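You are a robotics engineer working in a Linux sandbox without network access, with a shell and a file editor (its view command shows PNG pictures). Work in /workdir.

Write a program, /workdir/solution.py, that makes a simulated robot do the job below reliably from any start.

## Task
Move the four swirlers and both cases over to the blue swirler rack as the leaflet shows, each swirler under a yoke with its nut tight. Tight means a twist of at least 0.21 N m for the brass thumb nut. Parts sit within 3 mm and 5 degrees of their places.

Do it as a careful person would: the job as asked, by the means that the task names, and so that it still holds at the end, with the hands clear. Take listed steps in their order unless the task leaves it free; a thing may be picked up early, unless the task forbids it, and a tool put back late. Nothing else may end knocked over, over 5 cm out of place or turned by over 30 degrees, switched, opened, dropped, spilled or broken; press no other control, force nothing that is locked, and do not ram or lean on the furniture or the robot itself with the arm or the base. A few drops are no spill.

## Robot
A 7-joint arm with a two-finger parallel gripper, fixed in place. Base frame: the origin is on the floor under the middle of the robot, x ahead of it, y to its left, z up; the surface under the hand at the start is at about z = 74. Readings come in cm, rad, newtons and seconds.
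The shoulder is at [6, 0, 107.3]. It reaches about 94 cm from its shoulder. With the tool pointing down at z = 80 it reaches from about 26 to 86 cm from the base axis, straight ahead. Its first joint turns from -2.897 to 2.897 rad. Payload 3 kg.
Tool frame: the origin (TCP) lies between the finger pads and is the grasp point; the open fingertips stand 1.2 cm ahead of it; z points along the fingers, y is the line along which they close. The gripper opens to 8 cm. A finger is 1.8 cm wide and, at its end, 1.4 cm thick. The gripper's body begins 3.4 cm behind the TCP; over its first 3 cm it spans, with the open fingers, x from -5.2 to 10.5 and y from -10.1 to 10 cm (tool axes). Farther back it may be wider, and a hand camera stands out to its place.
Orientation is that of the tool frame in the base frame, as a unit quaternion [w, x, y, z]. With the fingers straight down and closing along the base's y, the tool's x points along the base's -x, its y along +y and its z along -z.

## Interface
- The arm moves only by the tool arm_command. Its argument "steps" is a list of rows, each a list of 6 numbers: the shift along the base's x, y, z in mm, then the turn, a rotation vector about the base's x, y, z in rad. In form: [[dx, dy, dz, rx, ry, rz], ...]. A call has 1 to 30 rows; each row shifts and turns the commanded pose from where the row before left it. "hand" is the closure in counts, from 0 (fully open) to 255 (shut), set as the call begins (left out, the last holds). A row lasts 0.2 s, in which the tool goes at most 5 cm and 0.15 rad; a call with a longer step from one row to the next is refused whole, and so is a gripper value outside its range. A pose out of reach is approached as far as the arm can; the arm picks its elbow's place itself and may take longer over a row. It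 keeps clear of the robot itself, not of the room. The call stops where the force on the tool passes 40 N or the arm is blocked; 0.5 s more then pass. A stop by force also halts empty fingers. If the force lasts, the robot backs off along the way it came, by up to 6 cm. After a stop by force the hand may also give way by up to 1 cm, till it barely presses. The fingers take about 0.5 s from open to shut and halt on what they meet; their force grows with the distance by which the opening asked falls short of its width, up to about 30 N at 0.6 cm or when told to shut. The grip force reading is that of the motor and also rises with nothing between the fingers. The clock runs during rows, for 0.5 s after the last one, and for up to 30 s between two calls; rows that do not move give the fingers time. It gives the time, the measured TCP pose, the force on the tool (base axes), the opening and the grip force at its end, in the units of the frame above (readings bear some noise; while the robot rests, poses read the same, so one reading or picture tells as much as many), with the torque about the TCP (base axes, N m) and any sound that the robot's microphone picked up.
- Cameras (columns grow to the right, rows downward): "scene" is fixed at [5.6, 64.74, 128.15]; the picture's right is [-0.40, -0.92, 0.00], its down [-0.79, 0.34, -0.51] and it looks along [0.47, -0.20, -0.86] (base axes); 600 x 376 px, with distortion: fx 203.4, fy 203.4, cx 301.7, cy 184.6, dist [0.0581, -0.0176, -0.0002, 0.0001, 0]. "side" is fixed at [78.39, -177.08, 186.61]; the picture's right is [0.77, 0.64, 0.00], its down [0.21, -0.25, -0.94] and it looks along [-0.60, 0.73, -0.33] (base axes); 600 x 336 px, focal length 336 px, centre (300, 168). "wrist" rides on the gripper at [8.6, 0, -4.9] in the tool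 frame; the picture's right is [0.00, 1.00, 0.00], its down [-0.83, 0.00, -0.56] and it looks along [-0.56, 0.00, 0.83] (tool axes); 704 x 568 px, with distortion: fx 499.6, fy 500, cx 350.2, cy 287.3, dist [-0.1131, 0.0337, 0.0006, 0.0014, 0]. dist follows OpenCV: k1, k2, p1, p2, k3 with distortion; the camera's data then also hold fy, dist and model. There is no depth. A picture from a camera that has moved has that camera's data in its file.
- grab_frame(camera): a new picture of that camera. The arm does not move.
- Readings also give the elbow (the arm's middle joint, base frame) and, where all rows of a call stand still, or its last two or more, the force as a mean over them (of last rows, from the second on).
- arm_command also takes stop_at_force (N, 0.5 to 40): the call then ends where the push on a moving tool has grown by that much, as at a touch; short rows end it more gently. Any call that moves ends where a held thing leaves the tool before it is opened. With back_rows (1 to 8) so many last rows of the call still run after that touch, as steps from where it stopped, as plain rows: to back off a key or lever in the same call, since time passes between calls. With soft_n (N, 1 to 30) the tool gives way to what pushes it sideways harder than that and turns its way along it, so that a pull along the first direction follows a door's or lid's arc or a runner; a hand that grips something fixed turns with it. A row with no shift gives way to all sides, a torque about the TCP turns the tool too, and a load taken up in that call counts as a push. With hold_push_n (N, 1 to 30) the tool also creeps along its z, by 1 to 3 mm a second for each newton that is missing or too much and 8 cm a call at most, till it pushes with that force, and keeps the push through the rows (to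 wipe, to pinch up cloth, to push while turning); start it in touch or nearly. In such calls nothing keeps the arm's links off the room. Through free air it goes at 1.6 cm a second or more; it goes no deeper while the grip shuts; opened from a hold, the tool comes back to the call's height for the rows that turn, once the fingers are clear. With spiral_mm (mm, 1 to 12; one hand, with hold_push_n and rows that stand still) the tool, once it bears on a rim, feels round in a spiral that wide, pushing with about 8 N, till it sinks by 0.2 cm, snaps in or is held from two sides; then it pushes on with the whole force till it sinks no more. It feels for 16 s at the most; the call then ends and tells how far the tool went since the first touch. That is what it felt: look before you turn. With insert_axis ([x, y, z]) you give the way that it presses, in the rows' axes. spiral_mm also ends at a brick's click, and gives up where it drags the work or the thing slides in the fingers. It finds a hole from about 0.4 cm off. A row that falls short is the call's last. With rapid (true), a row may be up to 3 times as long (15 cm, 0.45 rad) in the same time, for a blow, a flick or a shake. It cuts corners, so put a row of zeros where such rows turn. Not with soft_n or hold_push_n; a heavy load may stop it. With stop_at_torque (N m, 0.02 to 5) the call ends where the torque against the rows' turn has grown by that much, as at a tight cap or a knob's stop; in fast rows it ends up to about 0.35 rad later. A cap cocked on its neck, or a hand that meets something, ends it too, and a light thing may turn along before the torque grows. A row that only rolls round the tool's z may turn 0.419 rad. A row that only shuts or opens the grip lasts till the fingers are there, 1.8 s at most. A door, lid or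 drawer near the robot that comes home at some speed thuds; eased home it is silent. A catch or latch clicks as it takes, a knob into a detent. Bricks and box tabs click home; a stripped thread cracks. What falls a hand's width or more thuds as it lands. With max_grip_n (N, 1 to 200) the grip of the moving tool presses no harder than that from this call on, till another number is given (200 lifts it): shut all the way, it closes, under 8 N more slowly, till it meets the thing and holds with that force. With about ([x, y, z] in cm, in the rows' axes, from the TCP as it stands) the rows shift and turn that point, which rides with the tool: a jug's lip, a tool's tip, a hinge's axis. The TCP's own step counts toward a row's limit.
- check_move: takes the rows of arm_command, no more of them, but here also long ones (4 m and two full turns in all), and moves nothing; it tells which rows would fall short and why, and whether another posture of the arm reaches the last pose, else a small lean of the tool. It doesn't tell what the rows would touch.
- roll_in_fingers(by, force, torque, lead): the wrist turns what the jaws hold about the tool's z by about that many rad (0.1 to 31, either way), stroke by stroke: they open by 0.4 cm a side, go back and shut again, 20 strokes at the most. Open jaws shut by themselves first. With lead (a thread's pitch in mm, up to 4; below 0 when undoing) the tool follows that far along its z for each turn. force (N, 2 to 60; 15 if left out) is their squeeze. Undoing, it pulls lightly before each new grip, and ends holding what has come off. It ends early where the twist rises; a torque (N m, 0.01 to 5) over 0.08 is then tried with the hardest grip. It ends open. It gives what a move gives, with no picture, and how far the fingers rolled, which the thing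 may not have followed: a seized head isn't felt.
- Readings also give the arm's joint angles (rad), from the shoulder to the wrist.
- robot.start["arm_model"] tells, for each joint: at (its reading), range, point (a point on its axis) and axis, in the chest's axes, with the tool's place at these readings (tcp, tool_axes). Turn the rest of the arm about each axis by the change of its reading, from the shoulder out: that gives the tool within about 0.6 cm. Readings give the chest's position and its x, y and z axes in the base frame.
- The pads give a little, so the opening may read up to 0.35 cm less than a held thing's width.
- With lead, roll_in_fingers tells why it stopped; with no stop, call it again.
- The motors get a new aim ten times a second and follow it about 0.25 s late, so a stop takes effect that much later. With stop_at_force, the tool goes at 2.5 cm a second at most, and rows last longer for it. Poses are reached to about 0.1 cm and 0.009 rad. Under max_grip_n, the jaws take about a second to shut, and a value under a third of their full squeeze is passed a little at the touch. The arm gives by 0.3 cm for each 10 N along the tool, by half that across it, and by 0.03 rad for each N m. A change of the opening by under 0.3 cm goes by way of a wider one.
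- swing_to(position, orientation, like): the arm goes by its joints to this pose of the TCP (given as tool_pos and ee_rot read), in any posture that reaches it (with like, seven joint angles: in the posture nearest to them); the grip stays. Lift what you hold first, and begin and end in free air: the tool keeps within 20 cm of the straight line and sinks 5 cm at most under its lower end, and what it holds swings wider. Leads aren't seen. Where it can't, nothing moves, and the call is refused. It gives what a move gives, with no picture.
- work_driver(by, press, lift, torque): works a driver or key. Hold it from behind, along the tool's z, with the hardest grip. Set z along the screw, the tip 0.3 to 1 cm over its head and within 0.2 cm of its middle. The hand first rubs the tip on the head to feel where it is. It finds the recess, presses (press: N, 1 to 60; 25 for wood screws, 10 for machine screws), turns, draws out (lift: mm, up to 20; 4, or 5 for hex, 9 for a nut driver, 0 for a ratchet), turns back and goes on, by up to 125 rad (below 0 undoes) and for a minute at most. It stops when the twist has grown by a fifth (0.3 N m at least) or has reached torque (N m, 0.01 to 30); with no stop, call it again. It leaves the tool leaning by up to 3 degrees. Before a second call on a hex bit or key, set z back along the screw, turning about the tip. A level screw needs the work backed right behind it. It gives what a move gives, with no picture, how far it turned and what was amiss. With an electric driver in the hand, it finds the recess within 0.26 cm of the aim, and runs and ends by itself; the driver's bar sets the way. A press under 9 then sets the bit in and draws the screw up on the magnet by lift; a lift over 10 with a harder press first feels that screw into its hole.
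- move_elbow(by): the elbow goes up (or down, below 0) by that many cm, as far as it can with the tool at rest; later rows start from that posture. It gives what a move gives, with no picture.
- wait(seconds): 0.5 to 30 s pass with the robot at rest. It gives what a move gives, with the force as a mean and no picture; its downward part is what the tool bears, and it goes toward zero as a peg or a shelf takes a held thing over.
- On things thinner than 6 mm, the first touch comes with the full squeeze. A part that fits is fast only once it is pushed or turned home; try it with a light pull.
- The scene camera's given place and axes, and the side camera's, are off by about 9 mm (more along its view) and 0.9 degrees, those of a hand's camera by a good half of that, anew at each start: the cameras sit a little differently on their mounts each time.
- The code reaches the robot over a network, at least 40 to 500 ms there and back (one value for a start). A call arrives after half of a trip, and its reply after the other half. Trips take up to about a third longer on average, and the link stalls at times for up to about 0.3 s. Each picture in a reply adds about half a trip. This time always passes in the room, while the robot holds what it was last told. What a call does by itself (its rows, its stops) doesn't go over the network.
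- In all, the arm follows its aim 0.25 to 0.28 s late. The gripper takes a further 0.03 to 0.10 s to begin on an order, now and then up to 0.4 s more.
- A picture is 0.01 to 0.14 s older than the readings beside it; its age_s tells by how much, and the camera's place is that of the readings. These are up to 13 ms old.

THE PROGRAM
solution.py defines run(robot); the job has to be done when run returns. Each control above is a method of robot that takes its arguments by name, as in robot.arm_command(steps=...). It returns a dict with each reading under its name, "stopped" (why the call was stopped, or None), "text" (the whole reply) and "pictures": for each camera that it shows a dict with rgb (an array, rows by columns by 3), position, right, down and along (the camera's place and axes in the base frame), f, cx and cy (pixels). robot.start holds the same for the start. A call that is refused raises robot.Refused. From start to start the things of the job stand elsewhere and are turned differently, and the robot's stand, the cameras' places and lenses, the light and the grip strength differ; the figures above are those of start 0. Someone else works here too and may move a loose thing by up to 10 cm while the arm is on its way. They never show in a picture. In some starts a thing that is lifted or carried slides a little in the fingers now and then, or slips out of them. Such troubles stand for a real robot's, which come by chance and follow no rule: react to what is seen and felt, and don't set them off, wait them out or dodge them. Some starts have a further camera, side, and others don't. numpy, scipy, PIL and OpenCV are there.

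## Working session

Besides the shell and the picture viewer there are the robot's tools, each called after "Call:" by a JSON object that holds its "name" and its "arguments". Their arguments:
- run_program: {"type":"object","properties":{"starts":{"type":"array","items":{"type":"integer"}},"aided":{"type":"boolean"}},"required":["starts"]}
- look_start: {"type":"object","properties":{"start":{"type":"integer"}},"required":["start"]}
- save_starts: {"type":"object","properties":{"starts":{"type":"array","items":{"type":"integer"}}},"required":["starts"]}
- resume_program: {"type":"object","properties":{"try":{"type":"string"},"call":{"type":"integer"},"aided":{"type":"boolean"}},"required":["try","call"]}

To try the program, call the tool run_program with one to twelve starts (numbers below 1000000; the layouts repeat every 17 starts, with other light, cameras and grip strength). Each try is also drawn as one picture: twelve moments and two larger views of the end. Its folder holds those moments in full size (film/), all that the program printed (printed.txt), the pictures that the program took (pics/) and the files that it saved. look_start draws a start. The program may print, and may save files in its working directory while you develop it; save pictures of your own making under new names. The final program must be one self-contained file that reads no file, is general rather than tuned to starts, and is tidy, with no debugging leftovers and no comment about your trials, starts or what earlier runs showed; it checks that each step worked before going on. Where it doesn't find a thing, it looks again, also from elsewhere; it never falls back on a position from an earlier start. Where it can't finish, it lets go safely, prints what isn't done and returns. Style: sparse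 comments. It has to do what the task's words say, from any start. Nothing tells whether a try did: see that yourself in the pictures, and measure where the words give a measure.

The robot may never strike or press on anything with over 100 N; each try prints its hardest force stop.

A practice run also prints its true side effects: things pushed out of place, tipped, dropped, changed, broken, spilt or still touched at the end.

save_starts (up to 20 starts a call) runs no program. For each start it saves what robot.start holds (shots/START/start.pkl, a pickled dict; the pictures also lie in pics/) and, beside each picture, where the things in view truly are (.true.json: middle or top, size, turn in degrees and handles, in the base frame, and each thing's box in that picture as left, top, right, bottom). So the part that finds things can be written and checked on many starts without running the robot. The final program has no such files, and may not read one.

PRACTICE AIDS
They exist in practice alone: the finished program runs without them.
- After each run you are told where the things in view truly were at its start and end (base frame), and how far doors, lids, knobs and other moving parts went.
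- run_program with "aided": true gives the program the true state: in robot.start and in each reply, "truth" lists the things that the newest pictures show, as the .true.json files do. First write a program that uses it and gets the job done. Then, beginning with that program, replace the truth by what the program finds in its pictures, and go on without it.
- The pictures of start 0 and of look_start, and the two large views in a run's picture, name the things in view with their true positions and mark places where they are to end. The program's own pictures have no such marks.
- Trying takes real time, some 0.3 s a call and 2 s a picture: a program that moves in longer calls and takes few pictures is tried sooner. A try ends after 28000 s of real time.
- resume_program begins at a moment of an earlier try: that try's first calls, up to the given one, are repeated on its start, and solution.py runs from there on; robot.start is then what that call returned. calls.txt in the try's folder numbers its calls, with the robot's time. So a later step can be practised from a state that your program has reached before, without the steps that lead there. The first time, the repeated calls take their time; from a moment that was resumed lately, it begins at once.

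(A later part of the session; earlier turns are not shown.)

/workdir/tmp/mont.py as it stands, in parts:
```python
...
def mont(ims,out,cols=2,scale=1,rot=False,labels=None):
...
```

```bash
cd /workdir && ls && cat src/a_base.py && cat src/d_arm.py && tail -60 solution.py
```

```text
pics
runs
shots
solution.py
src
start0
tmp
"""Loads the swirler rack: swirlers, yokes, nuts, cases. Lengths are in cm, poses are 4x4 matrices."""
import itertools
from functools import cached_property

import cv2
import numpy as np
from scipy.optimize import least_squares
from scipy.spatial.transform import Rotation

TABLE_Z = 74.0
SHOULDER = np.array([6.0, 0.0, 107.3])
CAMERA = np.array([8.6, 0.0, -4.9])
STILL = [0.0] * 6

# The rack's frame lies on the table: x runs from the red pocket to the white one, y to the studs.
SEATS = (10.2, 3.4, -3.4, -10.2)
POCKETS = {"pin case": -17.2, "target case": 17.2}
POST_Y, PLATE_Z, POST_Z, YOKE_Z, THREAD_Z, STUD_Z = 5.2, 1.5, 4.5, 5.5, 6.2, 6.9
DOTS = np.array([[x, side * POST_Y + 0.3 * (-1) ** i, 2.75] for side in (-1, 1)
                 for i, x in enumerate((-12.4, -7.6, -6.0, -0.8, 1.0, 6.8, 12.4))])


class Trouble(Exception):
    """A step did not work."""


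# ---------------------------------------------------------------- geometry

def pose(at=(0, 0, 0), turn=(0, 0, 0)):
    T = np.eye(4)
    T[:3, :3] = Rotation.from_rotvec(np.array(turn, float)).as_matrix()
    T[:3, 3] = at
    return T


def level(x=0.0, y=0.0, z=0.0, yaw=0.0):
    return pose((x, y, z), (0, 0, yaw))


DOWN = pose(turn=(0, np.pi, 0))
inv = np.linalg.inv
norm = np.linalg.norm


def apply(T, points):
    return np.asarray(points, float) @ T[:3, :3].T + T[:3, 3]


def nudged(T, shift=(0, 0, 0), turn=(0, 0, 0)):
    """T shifted, and turned about its own origin, in the base's axes."""
    N = pose(turn=turn) @ T
    N[:3, 3] = T[:3, 3] + shift
    return N


def turn_between(A, B):
    return Rotation.from_matrix(B[:3, :3] @ A[:3, :3].T).as_rotvec()


def apart(A, B):
    return norm(A[:2, 3] - B[:2, 3])


def wrap(angle, period=2 * np.pi):
    return (angle + period / 2) % period - period / 2


def yaw_of(T):
    return np.arctan2(T[1, 0] - T[0, 1], T[0, 0] + T[1, 1])


def tilt_of(T):
    return np.arccos(np.clip(T[2, 2], -1, 1))


def bearing(point):
    return np.arctan2(point[1] - SHOULDER[1], point[0] - SHOULDER[0])


def span(low, high, step):
    return np.linspace(low, high, int(np.ceil((high - low) / step - 1e-6)) + 1)


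def lattice(*axes):
    return np.stack(np.meshgrid(*axes, indexing="ij"), -1).reshape(-1, len(axes)).astype(float)


def corners(xs, ys, zs):
    return lattice(xs, ys, zs)


# ---------------------------------------------------------------- pictures

def sample(image, uv):
    flat = np.asarray(uv, np.float32).reshape(-1, 2)
    rows = np.resize(flat, (len(flat) // 1024 + 1, 1024, 2))
    out = cv2.remap(image, rows, None, cv2.INTER_LINEAR, borderMode=cv2.BORDER_CONSTANT)
    return out.reshape(-1, *image.shape[2:])[:len(flat)].reshape(*np.shape(uv)[:-1], *image.shape[2:])


class Shot:
    """A picture with its camera; mount corrects the camera's given place."""

    def __init__(self, data, mount=np.eye(4), tool=None, opening=8.0):
        self.rgb = np.asarray(data["rgb"], np.float32)
        self.given = pose(data["position"])
        axes = np.array([data["right"], data["down"], data["along"]], float).T
        self.given[:3, :3] = Rotation.from_matrix(axes).as_matrix()
        self.T = self.given @ mount
        self.focal = np.array([data["f"], data.get("fy", data["f"])], float)
        self.centre = np.array([data["cx"], data["cy"]], float)
        self.dist = np.array(data.get("dist", np.zeros(5)), float)
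        self.tool, self.opening = tool, opening

    def project(self, points, T=None):
        T = self.T if T is None else T
        q = (np.asarray(points) - T[:3, 3]) @ T[:3, :3]
        depth = np.maximum(q[..., 2], 0.5)
        x, y = q[..., 0] / depth, q[..., 1] / depth
        k1, k2, p1, p2, k3 = self.dist
        r = np.minimum(x * x + y * y, 3.0)
        gain = 1 + r * (k1 + r * (k2 + r * k3)) + 2 * (p1 * y + p2 * x)
        return np.stack([x * gain + p2 * r, y * gain + p1 * r], -1) * self.focal + self.centre

    def on_plane(self, uv, z):
        flat = (np.reshape(uv, (-1, 1, 2)) - self.centre) / self.focal
        flat = cv2.undistortPoints(flat, np.eye(3), self.dist).reshape(-1, 2)
        rays = np.c_[flat, np.ones(len(flat))] @ self.T[:3, :3].T
        return self.T[:3, 3] + rays * (z - self.T[2, 3]) / np.minimum(rays[:, 2:], -0.05)

    def outline(self, points):
        mask = np.zeros(self.rgb.shape[:2], np.uint8)
        uv = np.clip(self.project(points), -5000, 5000).astype(np.int32)
        return cv2.fillConvexPoly(mask, cv2.convexHull(uv), 1)

    @cached_property
    def blue(self):
        red, green, blue = cv2.split(cv2.GaussianBlur(self.rgb, (0, 0), 0.7))
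        return np.clip(((blue - np.maximum(red, green)) / (blue + 10) - 0.2) / 0.25, 0, 1)

    @cached_property
    def dots(self):
        """Middles of the small light spots that have blue all round them."""
        red = cv2.GaussianBlur(self.rgb[..., 0], (0, 0), 0.7)
        ground = cv2.morphologyEx(red, cv2.MORPH_OPEN, np.ones((27, 27), np.uint8))
        _, labels, stats, _ = cv2.connectedComponentsWithStats((red > 1.4 * ground + 28).astype(np.uint8))
        found = []
        for i, (x, y, w, h, area) in enumerate(stats):
            inside = 5 <= x <= red.shape[1] - w - 5 and 5 <= y <= red.shape[0] - h - 5
            if not (inside and 8 <= area <= 700 and area > 0.55 * w * h and max(w, h) < 2.3 * min(w, h)):
                continue
            box = np.s_[y - 5:y + h + 5, x - 5:x + w + 5]
            away = cv2.distanceTransform((labels[box] != i).astype(np.uint8), cv2.DIST_L2, 3)
            rim = (away > 2.5) & (away < 4.5)
            if np.mean(self.blue[box][rim] > 0.15) > 0.95:
                weight = np.clip(red[box] - np.median(red[box][rim]) - 5, 0, None) * (away <= 2.5) + 1e-9
                rows, columns = np.mgrid[box]
                found.append([np.average(columns, weights=weight), np.average(rows, weights=weight)])
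        return np.reshape(found, (-1, 2))


# ---------------------------------------------------------------- the rack

def rack_guesses(shot):
    """(score, place) for the blue patches of the rack's size within reach."""
    axis = np.arange(-100.0, 101.0)
    cells = lattice(axis, axis, [TABLE_Z + 2])
    plan = sample(shot.blue, shot.project(cells)).reshape(len(axis), -1)
    x, y = np.mgrid[-26:27, -26:27]
    score = np.zeros_like(plan)
    for yaw in np.arange(0, np.pi, np.pi / 24):
        c, s = np.cos(yaw), np.sin(yaw)
        out = np.maximum(abs(c * x + s * y) - 20.5, abs(c * y - s * x) - 6.4)
        body, around = out < 0, (out > 1) & (out < 5)
        score = np.maximum(score, cv2.filter2D(plan, -1, body / body.sum() - 2 * around / around.sum()))
    score = score.ravel() * (norm(cells[:, :2] - SHOULDER[:2], axis=1) < 85)
    guesses = []
    while score.max() > 0.12 and len(guesses) < 2:
        place = cells[score.argmax()]
        guesses.append((score.max(), place))
        score[norm(cells - place, axis=1) < 25] = 0
    return guesses


def pair_dots(shot, rack, within):
    """Those of the rack's dots that the shot shows near their places, with their pixels."""
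    if not len(shot.dots):
        return DOTS[:0], shot.dots
    seen = shot.on_plane(shot.dots, rack[2, 3] + DOTS[0, 2])
    gaps = norm(apply(rack, DOTS)[:, None] - seen, axis=2)
    near = gaps.min(1) < within
    return DOTS[near], shot.dots[gaps.argmin(1)[near]]


def lay_over(model, seen, z):
    """The level pose that best takes the model's points to the seen ones."""
    a, b = model[:, :2] @ [1, 1j], seen[:, :2] @ [1, 1j]
    yaw = np.angle(np.vdot(a - a.mean(), b - b.mean()))
    at = b.mean() - a.mean() * np.exp(1j * yaw)
    return level(at.real, at.imag, z, yaw)


def fit_rack(shot, rack, steps):
    """The rack's pose from its dots, paired ever more closely, and the number of them."""
    for within in steps:
        model, uv = pair_dots(shot, rack, within)
        if len(model) < 3:
            return rack, 0
        rack = lay_over(model, shot.on_plane(uv, rack[2, 3] + DOTS[0, 2]), rack[2, 3])
    return rack, len(model)


def match_rack(shot, z, within):
    """The rack's pose from its pattern of dots, wherever it is in the shot, or None."""
    if len(shot.dots) < 8:
        return None
    seen = shot.on_plane(shot.dots, z + DOTS[0, 2])
    lengths = norm(seen[:, None] - seen, axis=2)
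    tries = []
    for pair in itertools.combinations(DOTS, 2):
        length = norm(pair[0] - pair[1])
        for ends in np.argwhere(abs(lengths - length) < within) if 10 < length < 16 else ():
            rack = lay_over(np.array(pair), seen[ends], z)
            gaps = norm(apply(rack, DOTS)[:, None] - seen, axis=2).min(1)
            if apply(inv(rack), SHOULDER)[1] < 0:
                tries.append((np.minimum(gaps, 1.5 * within).sum(), rack))
    if not tries:
        return None
    rack, count = fit_rack(shot, min(tries, key=lambda t: t[0])[1], (1.5 * within, within))
    return rack if count >= 8 else None


def calibrate(shots, rack):
    """The hand camera's error on its mount and the rack's pose, from the dots in several views."""
    owns = [match_rack(shot, rack[2, 3], 0.6) for shot in shots]
    pairs = [pair_dots(shot, own, 0.6) if own is not None and apart(own, rack) < 3 else pair_dots(shot, rack, 0)
             for shot, own in zip(shots, owns)]

    def misses(x):
        mount, T, jitter = pose(x[:3], x[3:6]), level(*x[6:10]), x[10:].reshape(-1, 2, 3)
        pixels = [shot.project(apply(T, model), shot.given @ mount @ pose(0.01 * shift, 0.0003 * turn)) - uv
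                  for shot, (model, uv), (shift, turn) in zip(shots, pairs, jitter)]
        return np.r_[x[:3] / 0.5, x[3:6] / 0.01, x[10:], np.concatenate(pixels).ravel() / 0.1]

    x = np.r_[np.zeros(6), rack[:3, 3], yaw_of(rack), np.zeros(6 * len(shots))]
    for within in (0.3, 0.1, 0.1):
        x = least_squares(misses, x, loss="soft_l1", f_scale=3, x_scale="jac", max_nfev=25).x
        mount, rack = pose(x[:3], x[3:6]), level(*x[6:10])
        for shot in shots:
            shot.T = shot.given @ mount
        pairs = [pair_dots(shot, rack, within) for shot in shots]
    if sum(len(uv) >= 6 for _, uv in pairs) < 5 or np.median(abs(misses(x))) > 3:
        raise Trouble("the hand camera could not be calibrated on the rack")
    return mount, rack


# ---------------------------------------------------------------- the arm

def tool_pose(at, yaw, lean=(0, 0)):
    """Fingers down and the hand camera looking toward yaw, then leant about the hand's own x and y."""
    return level(*at, yaw) @ pose(turn=(*lean, 0)) @ DOWN


def to_polar(T):
    """Radius, bearing, height, roll and lean of a tool pose; the roll is within the wrist's range."""
    upright = T @ DOWN
    yaw, around = yaw_of(upright), bearing(T[:3, 3])
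    lean = Rotation.from_matrix((level(yaw=-yaw) @ upright)[:3, :3]).as_rotvec()
    return np.array([norm(T[:2, 3] - SHOULDER[:2]), around, T[2, 3], wrap(yaw - around - 0.78) + 0.78, *lean[:2]])


def from_polar(radius, around, z, roll, *lean):
    return tool_pose((SHOULDER[0] + radius * np.cos(around), radius * np.sin(around), z), around + roll, lean)


def between(A, B, shares, arc=False):
    a, b = to_polar(A), to_polar(B)
    poses = [from_polar(*(a + share * (b - a))) for share in shares]
    for T, share in zip(() if arc else poses, shares):
        T[:3, 3] = A[:3, 3] + share * (B[:3, 3] - A[:3, 3])
    return poses


def rows_through(poses):
    return [np.r_[10 * (B[:3, 3] - A[:3, 3]), turn_between(A, B)].round(5).tolist()
            for A, B in zip(poses, poses[1:])]


def closure(width):
    return int(np.clip(round(255 * (1 - width / 8)), 0, 255))


class Arm:
    """Moves the tool and keeps track of its commanded pose, the aim."""

    def __init__(self, robot):
        self.robot, self.reading = robot, robot.start
        self.aim = self.tool

    @property
    def tool(self):
        w, x, y, z = self.reading["ee_rot"]
        return pose(self.reading["tool_pos"], Rotation.from_quat([x, y, z, w]).as_rotvec())

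    @property
    def opening(self):
        return self.reading["opening"]

    def follow(self, poses, **options):
        """Runs one row for each pose; returns why it was stopped, or None."""
        for i in range(0, len(poses), 30):
            way = [self.aim] + poses[i:i + 30]
            self.reading = self.robot.arm_command(steps=rows_through(way), **options)
            self.aim, stopped = way[-1], self.reading["stopped"]
            if stopped:
                self.aim = self.tool
                if "row's line" in stopped:
                    line = [T for A, B in zip(way, way[1:]) for T in between(A, B, span(0, 1, 0.05))]
                    self.aim = min(line, key=lambda T: norm(T[:3, 3] - self.reading["tool_pos"]))
                return stopped
        return None

    def move(self, *goals, speed=22.0, arc=False, **options):
        """Goes through the goals, easing in and out of each."""
        poses = [self.aim]
        for goal in goals:
            fine = np.array(rows_through(between(poses[-1], goal, span(0, 1, 0.1), arc)))
            rows = max(norm(fine[:, :3], axis=1).max() / (0.2 * speed), norm(fine[:, 3:], axis=1).max() / 0.014)
            steps = [0.5] + [1.0] * int(np.ceil(max(rows - 1.2, 0))) + [0.55, 0.15]
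            poses += between(poses[-1], goal, np.cumsum(steps) / sum(steps), arc)
        return self.follow(poses[1:], **options)

    def creep(self, goal, step=0.2, **options):
        rows = max(2, int(np.ceil(norm(goal[:3, 3] - self.aim[:3, 3]) / step)),
                   int(np.ceil(norm(turn_between(self.aim, goal)) / 0.05)))
        return self.follow(between(self.aim, goal, np.arange(1, rows + 1) / rows), **options)

    def grip(self, width):
        self.follow([self.aim], hand=closure(width))

    def reaches(self, *goals):
        poses = [self.aim]
        for goal in goals:
            poses += between(poses[-1], goal, span(0, 1, 1 / min(4, 30 // len(goals)))[1:])
        try:
            return "fall short" not in self.robot.check_move(steps=rows_through(poses))["text"]
        except self.robot.Refused:
            return False
                if "row's line" in stopped:
                    line = [T for A, B in zip(way, way[1:]) for T in between(A, B, span(0, 1, 0.05))]
                    self.aim = min(line, key=lambda T: norm(T[:3, 3] - self.reading["tool_pos"]))
                return stopped
        return None

    def move(self, *goals, speed=22.0, arc=False, **options):
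        """Goes through the goals, easing in and out of each."""
        poses = [self.aim]
        for goal in goals:
            fine = np.array(rows_through(between(poses[-1], goal, span(0, 1, 0.1), arc)))
            rows = max(norm(fine[:, :3], axis=1).max() / (0.2 * speed), norm(fine[:, 3:], axis=1).max() / 0.014)
            steps = [0.5] + [1.0] * int(np.ceil(max(rows - 1.2, 0))) + [0.55, 0.15]
            poses += between(poses[-1], goal, np.cumsum(steps) / sum(steps), arc)
        return self.follow(poses[1:], **options)

    def creep(self, goal, step=0.2, **options):
        rows = max(2, int(np.ceil(norm(goal[:3, 3] - self.aim[:3, 3]) / step)),
                   int(np.ceil(norm(turn_between(self.aim, goal)) / 0.05)))
        return self.follow(between(self.aim, goal, np.arange(1, rows + 1) / rows), **options)

    def grip(self, width):
        self.follow([self.aim], hand=closure(width))

    def reaches(self, *goals):
        poses = [self.aim]
        for goal in goals:
            poses += between(poses[-1], goal, span(0, 1, 1 / min(4, 30 // len(goals)))[1:])
        try:
            return "fall short" not in self.robot.check_move(steps=rows_through(poses))["text"]
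        except self.robot.Refused:
            return False

import pickle
def run(robot):
    arm=Arm(robot); log=[]
    def snap(tag,mount=np.eye(4)):
        f=robot.grab_frame(camera='wrist')
        log.append(dict(tag=tag,pic=f['pictures']['wrist'],truth=f.get('truth'),tool=arm.tool,opening=arm.opening))
        return Shot(f['pictures']['wrist'],mount,arm.tool,arm.opening)
    def go(*g,**k):
        s=arm.move(*g,**k)
        if s: print('STOP',s)
    g=sorted([x for p in robot.start['pictures'].values() for x in rack_guesses(Shot(p))],key=lambda x:-x[0])
    place=g[0][1]
    go(from_polar(np.clip(norm(place[:2]-SHOULDER[:2])-7,32,52),bearing(place),102,0,0,0),arc=True)
    shots=[snap('first')]; rack=match_rack(shots[0],TABLE_Z,0.6)
    for x,yaw,pitch,d in [(9,0,-.25,21),(6,0.9,0,22),(-3,.6,.5,24),(3,-.3,.5,24),(-6,-.9,.1,22),(-9,0,-.25,21)]:
        T=tool_pose((0,0,0),yaw_of(rack)+yaw,(0,pitch))
        T[:3,3]=apply(rack,(x*0.7,0,2.75))-apply(T,CAMERA+d*np.array([-.5,0,.866]))
        go(T); shots.append(snap('cal'))
    try:
        mount,rack=calibrate(shots,rack)
        print(mount[:3,3].round(3),turn_between(np.eye(4),mount).round(4),rack[:3,3].round(3),np.degrees(yaw_of(rack)).round(2),[len(pair_dots(s,rack,.1)[0]) for s in shots])
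        for u,v in [(-33,4),(-33,-15),(0,-15),(33,-15),(33,4)]:
            p=to_polar(tool_pose(apply(rack,(u,v,30)),yaw_of(rack))); p[0]=min(p[0],73)
            go(from_polar(*p)); snap('survey',mount)
        for l in log: l.update(mount=mount,rack=rack)
    finally:
        pickle.dump(log,open('log.pkl','wb'))
```

```bash
cd /workdir && cat tmp/mont.py tmp/layouts.py tmp/geo.py tmp/ov.py; ls runs; nproc; free -g; python3 -c "import cv2, scipy, numpy; print(cv2.__version__, scipy.__version__, numpy.__version__)"
```

```text
import sys, cv2, numpy as np
def mont(ims,out,cols=2,scale=1,rot=False,labels=None):
    o=[]
    for i,im in enumerate(ims):
        if isinstance(im,str): im=cv2.imread(im)
        if rot: im=im[::-1,::-1].copy()
        if scale!=1: im=cv2.resize(im,None,fx=scale,fy=scale,interpolation=cv2.INTER_AREA if scale<1 else cv2.INTER_CUBIC)
        im=np.ascontiguousarray(im)
        if im.ndim==2: im=cv2.cvtColor(im,cv2.COLOR_GRAY2BGR)
        if labels: cv2.putText(im,str(labels[i]),(4,16),0,0.5,(0,0,255),1)
        o.append(im)
    h=max(x.shape[0] for x in o); w=max(x.shape[1] for x in o)
    o=[cv2.copyMakeBorder(x,0,h-x.shape[0],0,w-x.shape[1],0) for x in o]
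    while len(o)%cols: o.append(np.zeros_like(o[0]))
    cv2.imwrite(out,np.vstack([np.hstack(o[i:i+cols]) for i in range(0,len(o),cols)]))
import pickle, json, numpy as np, glob
def things(i):
    th={}
    for s in (i,i+17):
        for f in glob.glob(f'/workdir/shots/{s}/pics/*.true.json'):
            for x in json.load(open(f))['things']:
                c=np.array(x.get('centre',x.get('top')))
                if not any(k[0]==x['name'] and np.linalg.norm(c-k[1])<0.5 for k in th): th[(x['name'],tuple(c))]=x
    return list(th.values())
if __name__=='__main__':
    import cv2,sys
    sys.path.insert(0,'tmp'); from mont import mont
    ims=[]
    for i in range(17):
        T=things(i); r=[x for x in T if 'rack' in x['name']]
        r=r[0] if r else dict(centre=[35.4,42.1,0],yaw=-45)
        a=np.radians(r['yaw']); R=np.array([[np.cos(a),-np.sin(a)],[np.sin(a),np.cos(a)]]); c=np.array(r['centre'][:2])
        im=np.full((300,440,3),255,np.uint8)
        px=lambda p:(np.array(((np.array(p)[...,:2]-c)@R))*[4,-4]+[220,140]).astype(np.int32)
        for x in T+[dict(r,name='rack',size=[41,12.8])]:
            if 'size' not in x: continue
            b=np.radians(x['yaw']); Q=np.array([[np.cos(b),-np.sin(b)],[np.sin(b),np.cos(b)]])
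            if x['name'] in('small swirler','brass thumb nut'): cv2.circle(im,tuple(px(x['centre']).tolist()),int(x['size'][0]*2),(0,0,0) if 'sw' in x['name'] else (0,150,220),-1)
            else: cv2.polylines(im,[px(np.array([[1,1],[1,-1],[-1,-1],[-1,1]])*np.array(x['size'][:2])/2@Q.T+x['centre'][:2])],True,(200,0,0),1)
        for rr in (30,78): cv2.circle(im,tuple(px([6,0]).tolist()),rr*4,(0,180,0),1)
        print(i,r['centre'],r['yaw'],'shoulder in rack frame',((np.array([6,0])-c)@R).round(1))
        cv2.rectangle(im,(0,0),(439,299),0); ims.append(im)
    mont(ims,'tmp/a.png',cols=4,labels=list(range(17)))
import pickle, numpy as np, cv2, sys
from scipy.spatial.transform import Rotation as Rot
from scipy.optimize import least_squares
np.set_printoptions(precision=3,suppress=True,linewidth=160)
class Cam:
    def __init__(s,p,he=np.zeros(6)):
        s.p=p; s.rgb=p['rgb']
        R0=np.array([p['right'],p['down'],p['along']]).T
        u,_,vt=np.linalg.svd(R0); R0=u@vt
        s.R=R0@Rot.from_rotvec(he[3:6]).as_matrix(); s.t=np.array(p['position'])+R0@he[:3]
        e=he[6:] if len(he)>6 else np.zeros(5)
        s.K=np.array([[p['f']+e[0],0,p['cx']+e[2]],[0,p.get('fy',p['f'])+e[1],p['cy']+e[3]],[0,0,1]]); s.d=np.array(p.get('dist',np.zeros(5)),float).copy(); s.d[0]+=e[4]
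    def proj(s,P):
        q=(np.atleast_2d(P)-s.t)@s.R
        x,y=q[:,0]/q[:,2],q[:,1]/q[:,2]; r=x*x+y*y; k1,k2,p1,p2,k3=s.d
        g=1+k1*r+k2*r*r+k3*r**3
        return np.c_[(x*g+2*p1*x*y+p2*(r+2*x*x))*s.K[0,0]+s.K[0,2],(y*g+p1*(r+2*y*y)+2*p2*x*y)*s.K[1,1]+s.K[1,2]]
    def back(s,uv,z):
        n=cv2.undistortPoints(np.array(uv,float).reshape(-1,1,2),s.K,s.d).reshape(-1,2)
        d=np.c_[n,np.ones(len(n))]@s.R.T
        return s.t+d*((z-s.t[2])/d[:,2])[:,None]
def dots(rgb):
    f=rgb.astype(np.float32); r=f[...,0]
    th=cv2.morphologyEx(r,cv2.MORPH_TOPHAT,cv2.getStructuringElement(cv2.MORPH_ELLIPSE,(21,21)))
    n,lab,st,ce=cv2.connectedComponentsWithStats((th>45).astype(np.uint8))
    out=[]
    for i in range(1,n):
        x,y,w,h,a=st[i]
        if a<10 or a>250 or a<0.6*w*h or x<5 or y<5 or x+w>699 or y+h>563: continue
        sl=np.s_[y-4:y+h+4,x-4:x+w+4]
        m=(lab[sl]==i).astype(np.uint8); d2=cv2.dilate(m,np.ones((5,5))); d3=cv2.dilate(m,np.ones((9,9)))
        ring=f[sl][(d3>0)&(d2==0)]
        if np.mean(ring[:,2]>ring[:,0]*1.4)<0.97: continue
        wgt=np.clip(r[sl]-np.median(ring[:,0]),0,None)*d2
        yy,xx=np.mgrid[sl]
        out.append([(wgt*xx).sum()/wgt.sum(),(wgt*yy).sum()/wgt.sum()])
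    return np.array(out)
import sys; sys.path.insert(0,'tmp')
from geo import *
from mont import mont
HE=np.array([-0.048,0.284,-0.709,0.0043,0.001,0.0012])
def cam(n,run='006'): return Cam(pickle.load(open(f'runs/{run}_start16/{n}.pkl','rb'))['pictures']['wrist'],HE)
def plane(c,o,a,b,ra,rb,ppc,step=0.5,gain=1.0):
    A=np.arange(ra[0],ra[1],1/ppc);B=np.arange(rb[1],rb[0],-1/ppc)
    aa,bb=np.meshgrid(A,B); P=np.array(o)+aa.reshape(-1,1)*np.array(a)+bb.reshape(-1,1)*np.array(b)
    uv=c.proj(P).reshape(*aa.shape,2).astype(np.float32)
    im=cv2.remap(np.ascontiguousarray(c.rgb[...,::-1]),uv[...,0],uv[...,1],cv2.INTER_CUBIC)
    im=(255*(im/255.)**gain).astype(np.uint8)
    for x in np.arange(np.ceil(ra[0]/step)*step,ra[1],step):
        for y in np.arange(np.ceil(rb[0]/step)*step,rb[1],step):
            cv2.circle(im,(round((x-ra[0])*ppc),round((rb[1]-y)*ppc)),1,(0,0,255) if x%1==0 and y%1==0 else (0,255,0),-1)
            if x%1==0 and y==np.ceil(rb[0]): cv2.putText(im,f'{x:.0f}',(round((x-ra[0])*ppc)-4,im.shape[0]-3),0,0.4,(0,255,255))
            if y%1==0 and x==np.ceil(ra[0]): cv2.putText(im,f'{y:.0f}',(1,round((rb[1]-y)*ppc)+4),0,0.4,(0,255,255))
    return im
def vert(c,o,ra,rb,ppc,**k):
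    d=np.array(o)-c.t; d[2]=0; d/=np.linalg.norm(d)
    return plane(c,o,[d[1],-d[0],0],[0,0,1],ra,rb,ppc,**k)
def W(u,v,z): return np.array([54.82+v,9.85-u,74+z])
U=[0,-1,0];V=[1,0,0]
if __name__=='__main__':
    ims=[vert(cam('stud1'),W(10.2,5.2,0),(-1.6,1.6),(1.8,7.6),90),vert(cam('pin1'),W(10.2,-5.2,0),(-1.6,1.6),(1.8,7.6),90),
     vert(cam('sw2'),[55.1,38.2,74],(-3,3),(-1.3,7),63),vert(cam('nut1'),[53.2,-17.6,74],(-2,2),(-1,3),120),
     plane(cam('racktop-3','003'),W(0,0,2.5),U,V,(6.6,20.8),(-6.6,6.6),45,gain=.6),
     plane(cam('pocket0'),W(0,0,2.5),U,V,(13,21),(-6.6,6.6),45,gain=.6),
     plane(cam('pocket1'),W(0,0,2.5),U,V,(13,21),(-6.6,6.6),45,gain=.6),
     plane(cam('pocket1'),W(0,0,1.5),U,V,(13,21),(-6.6,6.6),45,gain=.6)]
    def row(l):
        h=max(x.shape[0] for x in l); return np.hstack([cv2.copyMakeBorder(x,0,h-x.shape[0],0,4,0) for x in l])
    y=[plane(cam('yoke0'),[41.6,1.8,75],[.035,-1,0],[1,.035,0],(-6.6,6.6),(-2.3,2.3),65,gain=.5),plane(cam('yoke2'),[41.6,1.8,75],[.035,-1,0],[1,.035,0],(-6.6,6.6),(-2.3,2.3),65,gain=.5)]
    mont([row(ims[:4]),row(ims[4:]),row(y)],'tmp/a.png',cols=1)
    im=cv2.imread('tmp/a.png'); cv2.imwrite('tmp/a.png',im[:1500])
002_start12
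003_start16
005_start16
006_start16
007_start16
008_start16
009_start16
010_start0
010_start1
010_start11
010_start13
010_start14
010_start17
010_start2
010_start3
010_start31
010_start4
010_start6
010_start7
2
               total        used        free      shared  buff/cache   available
Mem:               3           0           3           0           0           3
Swap:              0           0           0
4.12.0 1.16.1 2.3.5
```

View /workdir/start0/pics/000_scene.png

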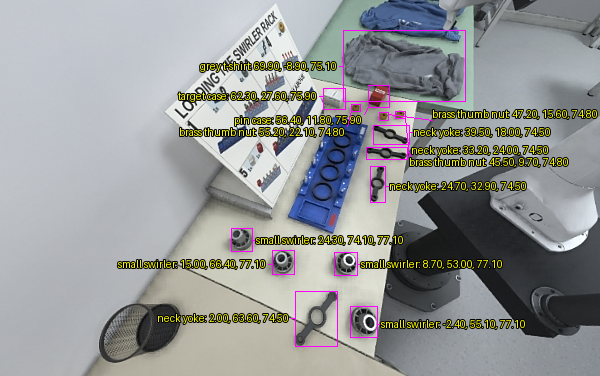

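```bash
cd /workdir && python3 tmp/layouts.py && cp tmp/a.png tmp/layouts.png && python3 - <<'E'
import pickle,sys
sys.path.insert(0,'tmp')
from mont import mont
l=pickle.load(open('runs/010_start4/log.pkl','rb'))
mont([x['pic']['rgb'][...,::-1] for x in l],'tmp/b.png',cols=4,scale=.6,labels=[x['tag'] for x in l])
print(l[8]['truth'])
E
```

```text
0 [35.4, 42.1, 0] -45 shoulder in rack frame [  9.  -50.6]
1 [54.8, 9.8, 77.4] -90.0 shoulder in rack frame [  9.8 -48.8]
2 [46.0, 38.6, 77.4] -45.0 shoulder in rack frame [ -1.  -55.6]
3 [35.4, 49.2, 77.4] -45.0 shoulder in rack frame [ 14.  -55.6]
4 [38.9, 45.7, 77.4] -45.0 shoulder in rack frame [  9.1 -55.6]
5 [31.8, 45.7, 77.4] -45.0 shoulder in rack frame [ 14.1 -50.6]
6 [42.4, 42.1, 77.4] -45.0 shoulder in rack frame [  4.  -55.5]
7 [49.5, 49.2, 77.4] -45.0 shoulder in rack frame [  4.  -65.5]
8 [35.4, 49.2, 77.4] -45.0 shoulder in rack frame [ 14.  -55.6]
9 [35.4, 49.2, 77.4] -45.0 shoulder in rack frame [ 14.  -55.6]
10 [35.4, 35.1, 77.4] -45.0 shoulder in rack frame [  4.  -45.6]
11 [28.3, 49.2, 77.4] -45.0 shoulder in rack frame [ 19.  -50.6]
12 [35.4, 42.1, 77.4] -45.0 shoulder in rack frame [  9.  -50.6]
13 [64.8, 9.8, 77.4] -90.0 shoulder in rack frame [  9.8 -58.8]
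14 [49.8, 9.8, 77.4] -90.0 shoulder in rack frame [  9.8 -43.8]
15 [49.8, 9.8, 77.4] -90.0 shoulder in rack frame [  9.8 -43.8]
16 [54.8, 9.8, 77.4] -90.0 shoulder in rack frame [  9.8 -48.8]
[{'name': 'small swirler', 'centre': [27.8, 86.0, 77.1], 'size': [4.8, 4.8, 6.2], 'yaw': 95.0, 'tilt': 0, 'foot_top_z': [74.0, 80.2]}, {'name': 'neck yoke', 'centre': [13.4, 52.3, 74.5], 'size': [3.8, 12.4, 1.0], 'yaw': 23.0, 'tilt': 0, 'foot_top_z': [74.0, 75.0]}, {'name': 'small swirler', 'centre': [2.6, 60.2, 77.1], 'size': [4.8, 4.8, 6.2], 'yaw': -19.0, 'tilt': 0, 'foot_top_z': [74.0, 80.2]}, {'name': 'neck yoke', 'centre': [25.4, 42.8, 74.5], 'size': [3.8, 12.4, 1.0], 'yaw': 52.0, 'tilt': 0, 'foot_top_z': [74.0, 75.0]}, {'name': 'small swirler', 'centre': [30.8, 73.6, 77.1], 'size': [4.8, 4.8, 6.2], 'yaw': 69.0, 'tilt': 0, 'foot_top_z': [74.0, 80.2]}, {'name': 'neck yoke', 'centre': [35.4, 31.1, 74.5], 'size': [3.8, 12.4, 1.0], 'yaw': 44.0, 'tilt': 0, 'foot_top_z': [74.0, 75.0]}, {'name': 'small swirler', 'centre': [18.6, 65.5, 77.1], 'size': [4.8, 4.8, 6.2], 'yaw': 86.0, 'tilt': 0, 'foot_top_z': [74.0, 80.2]}, {'name': 'neck yoke', 'centre': [47.4, 22.1, 74.5], 'size': [3.8, 12.4, 1.0], 'yaw': 39.0, 'tilt': 0, 'foot_top_z': [74.0, 75.0]}, {'name': 'pin case', 'centre': [67.3, 38.2, 75.9], 'size': [4.4, 7.0, 3.8], 'yaw': 145.0, 'tilt': 0, 'foot_top_z': [74.0, 77.8]}, {'name': 'target case', 'centre': [75.2, 31.2, 75.9], 'size': [4.4, 7.0, 3.8], 'yaw': -51.0, 'tilt': 0, 'foot_top_z': [74.0, 77.8]}, {'name': 'brass thumb nut', 'centre': [40.7, 20.8, 74.8], 'size': [2.8, 2.8, 1.6], 'yaw': 127.0, 'tilt': 0, 'foot_top_z': [74.0, 75.6]}, {'name': 'brass thumb nut', 'centre': [53.2, 9.8, 74.8], 'size': [2.8, 2.8, 1.6], 'yaw': 118.0, 'tilt': 0, 'foot_top_z': [74.0, 75.6]}, {'name': 'brass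 thumb nut', 'centre': [61.8, 30.0, 74.8], 'size': [2.8, 2.8, 1.6], 'yaw': -159.0, 'tilt': 0, 'foot_top_z': [74.0, 75.6]}, {'name': 'brass thumb nut', 'centre': [56.4, 15.1, 74.8], 'size': [2.8, 2.8, 1.6], 'yaw': 19.0, 'tilt': 0, 'foot_top_z': [74.0, 75.6]}]
```

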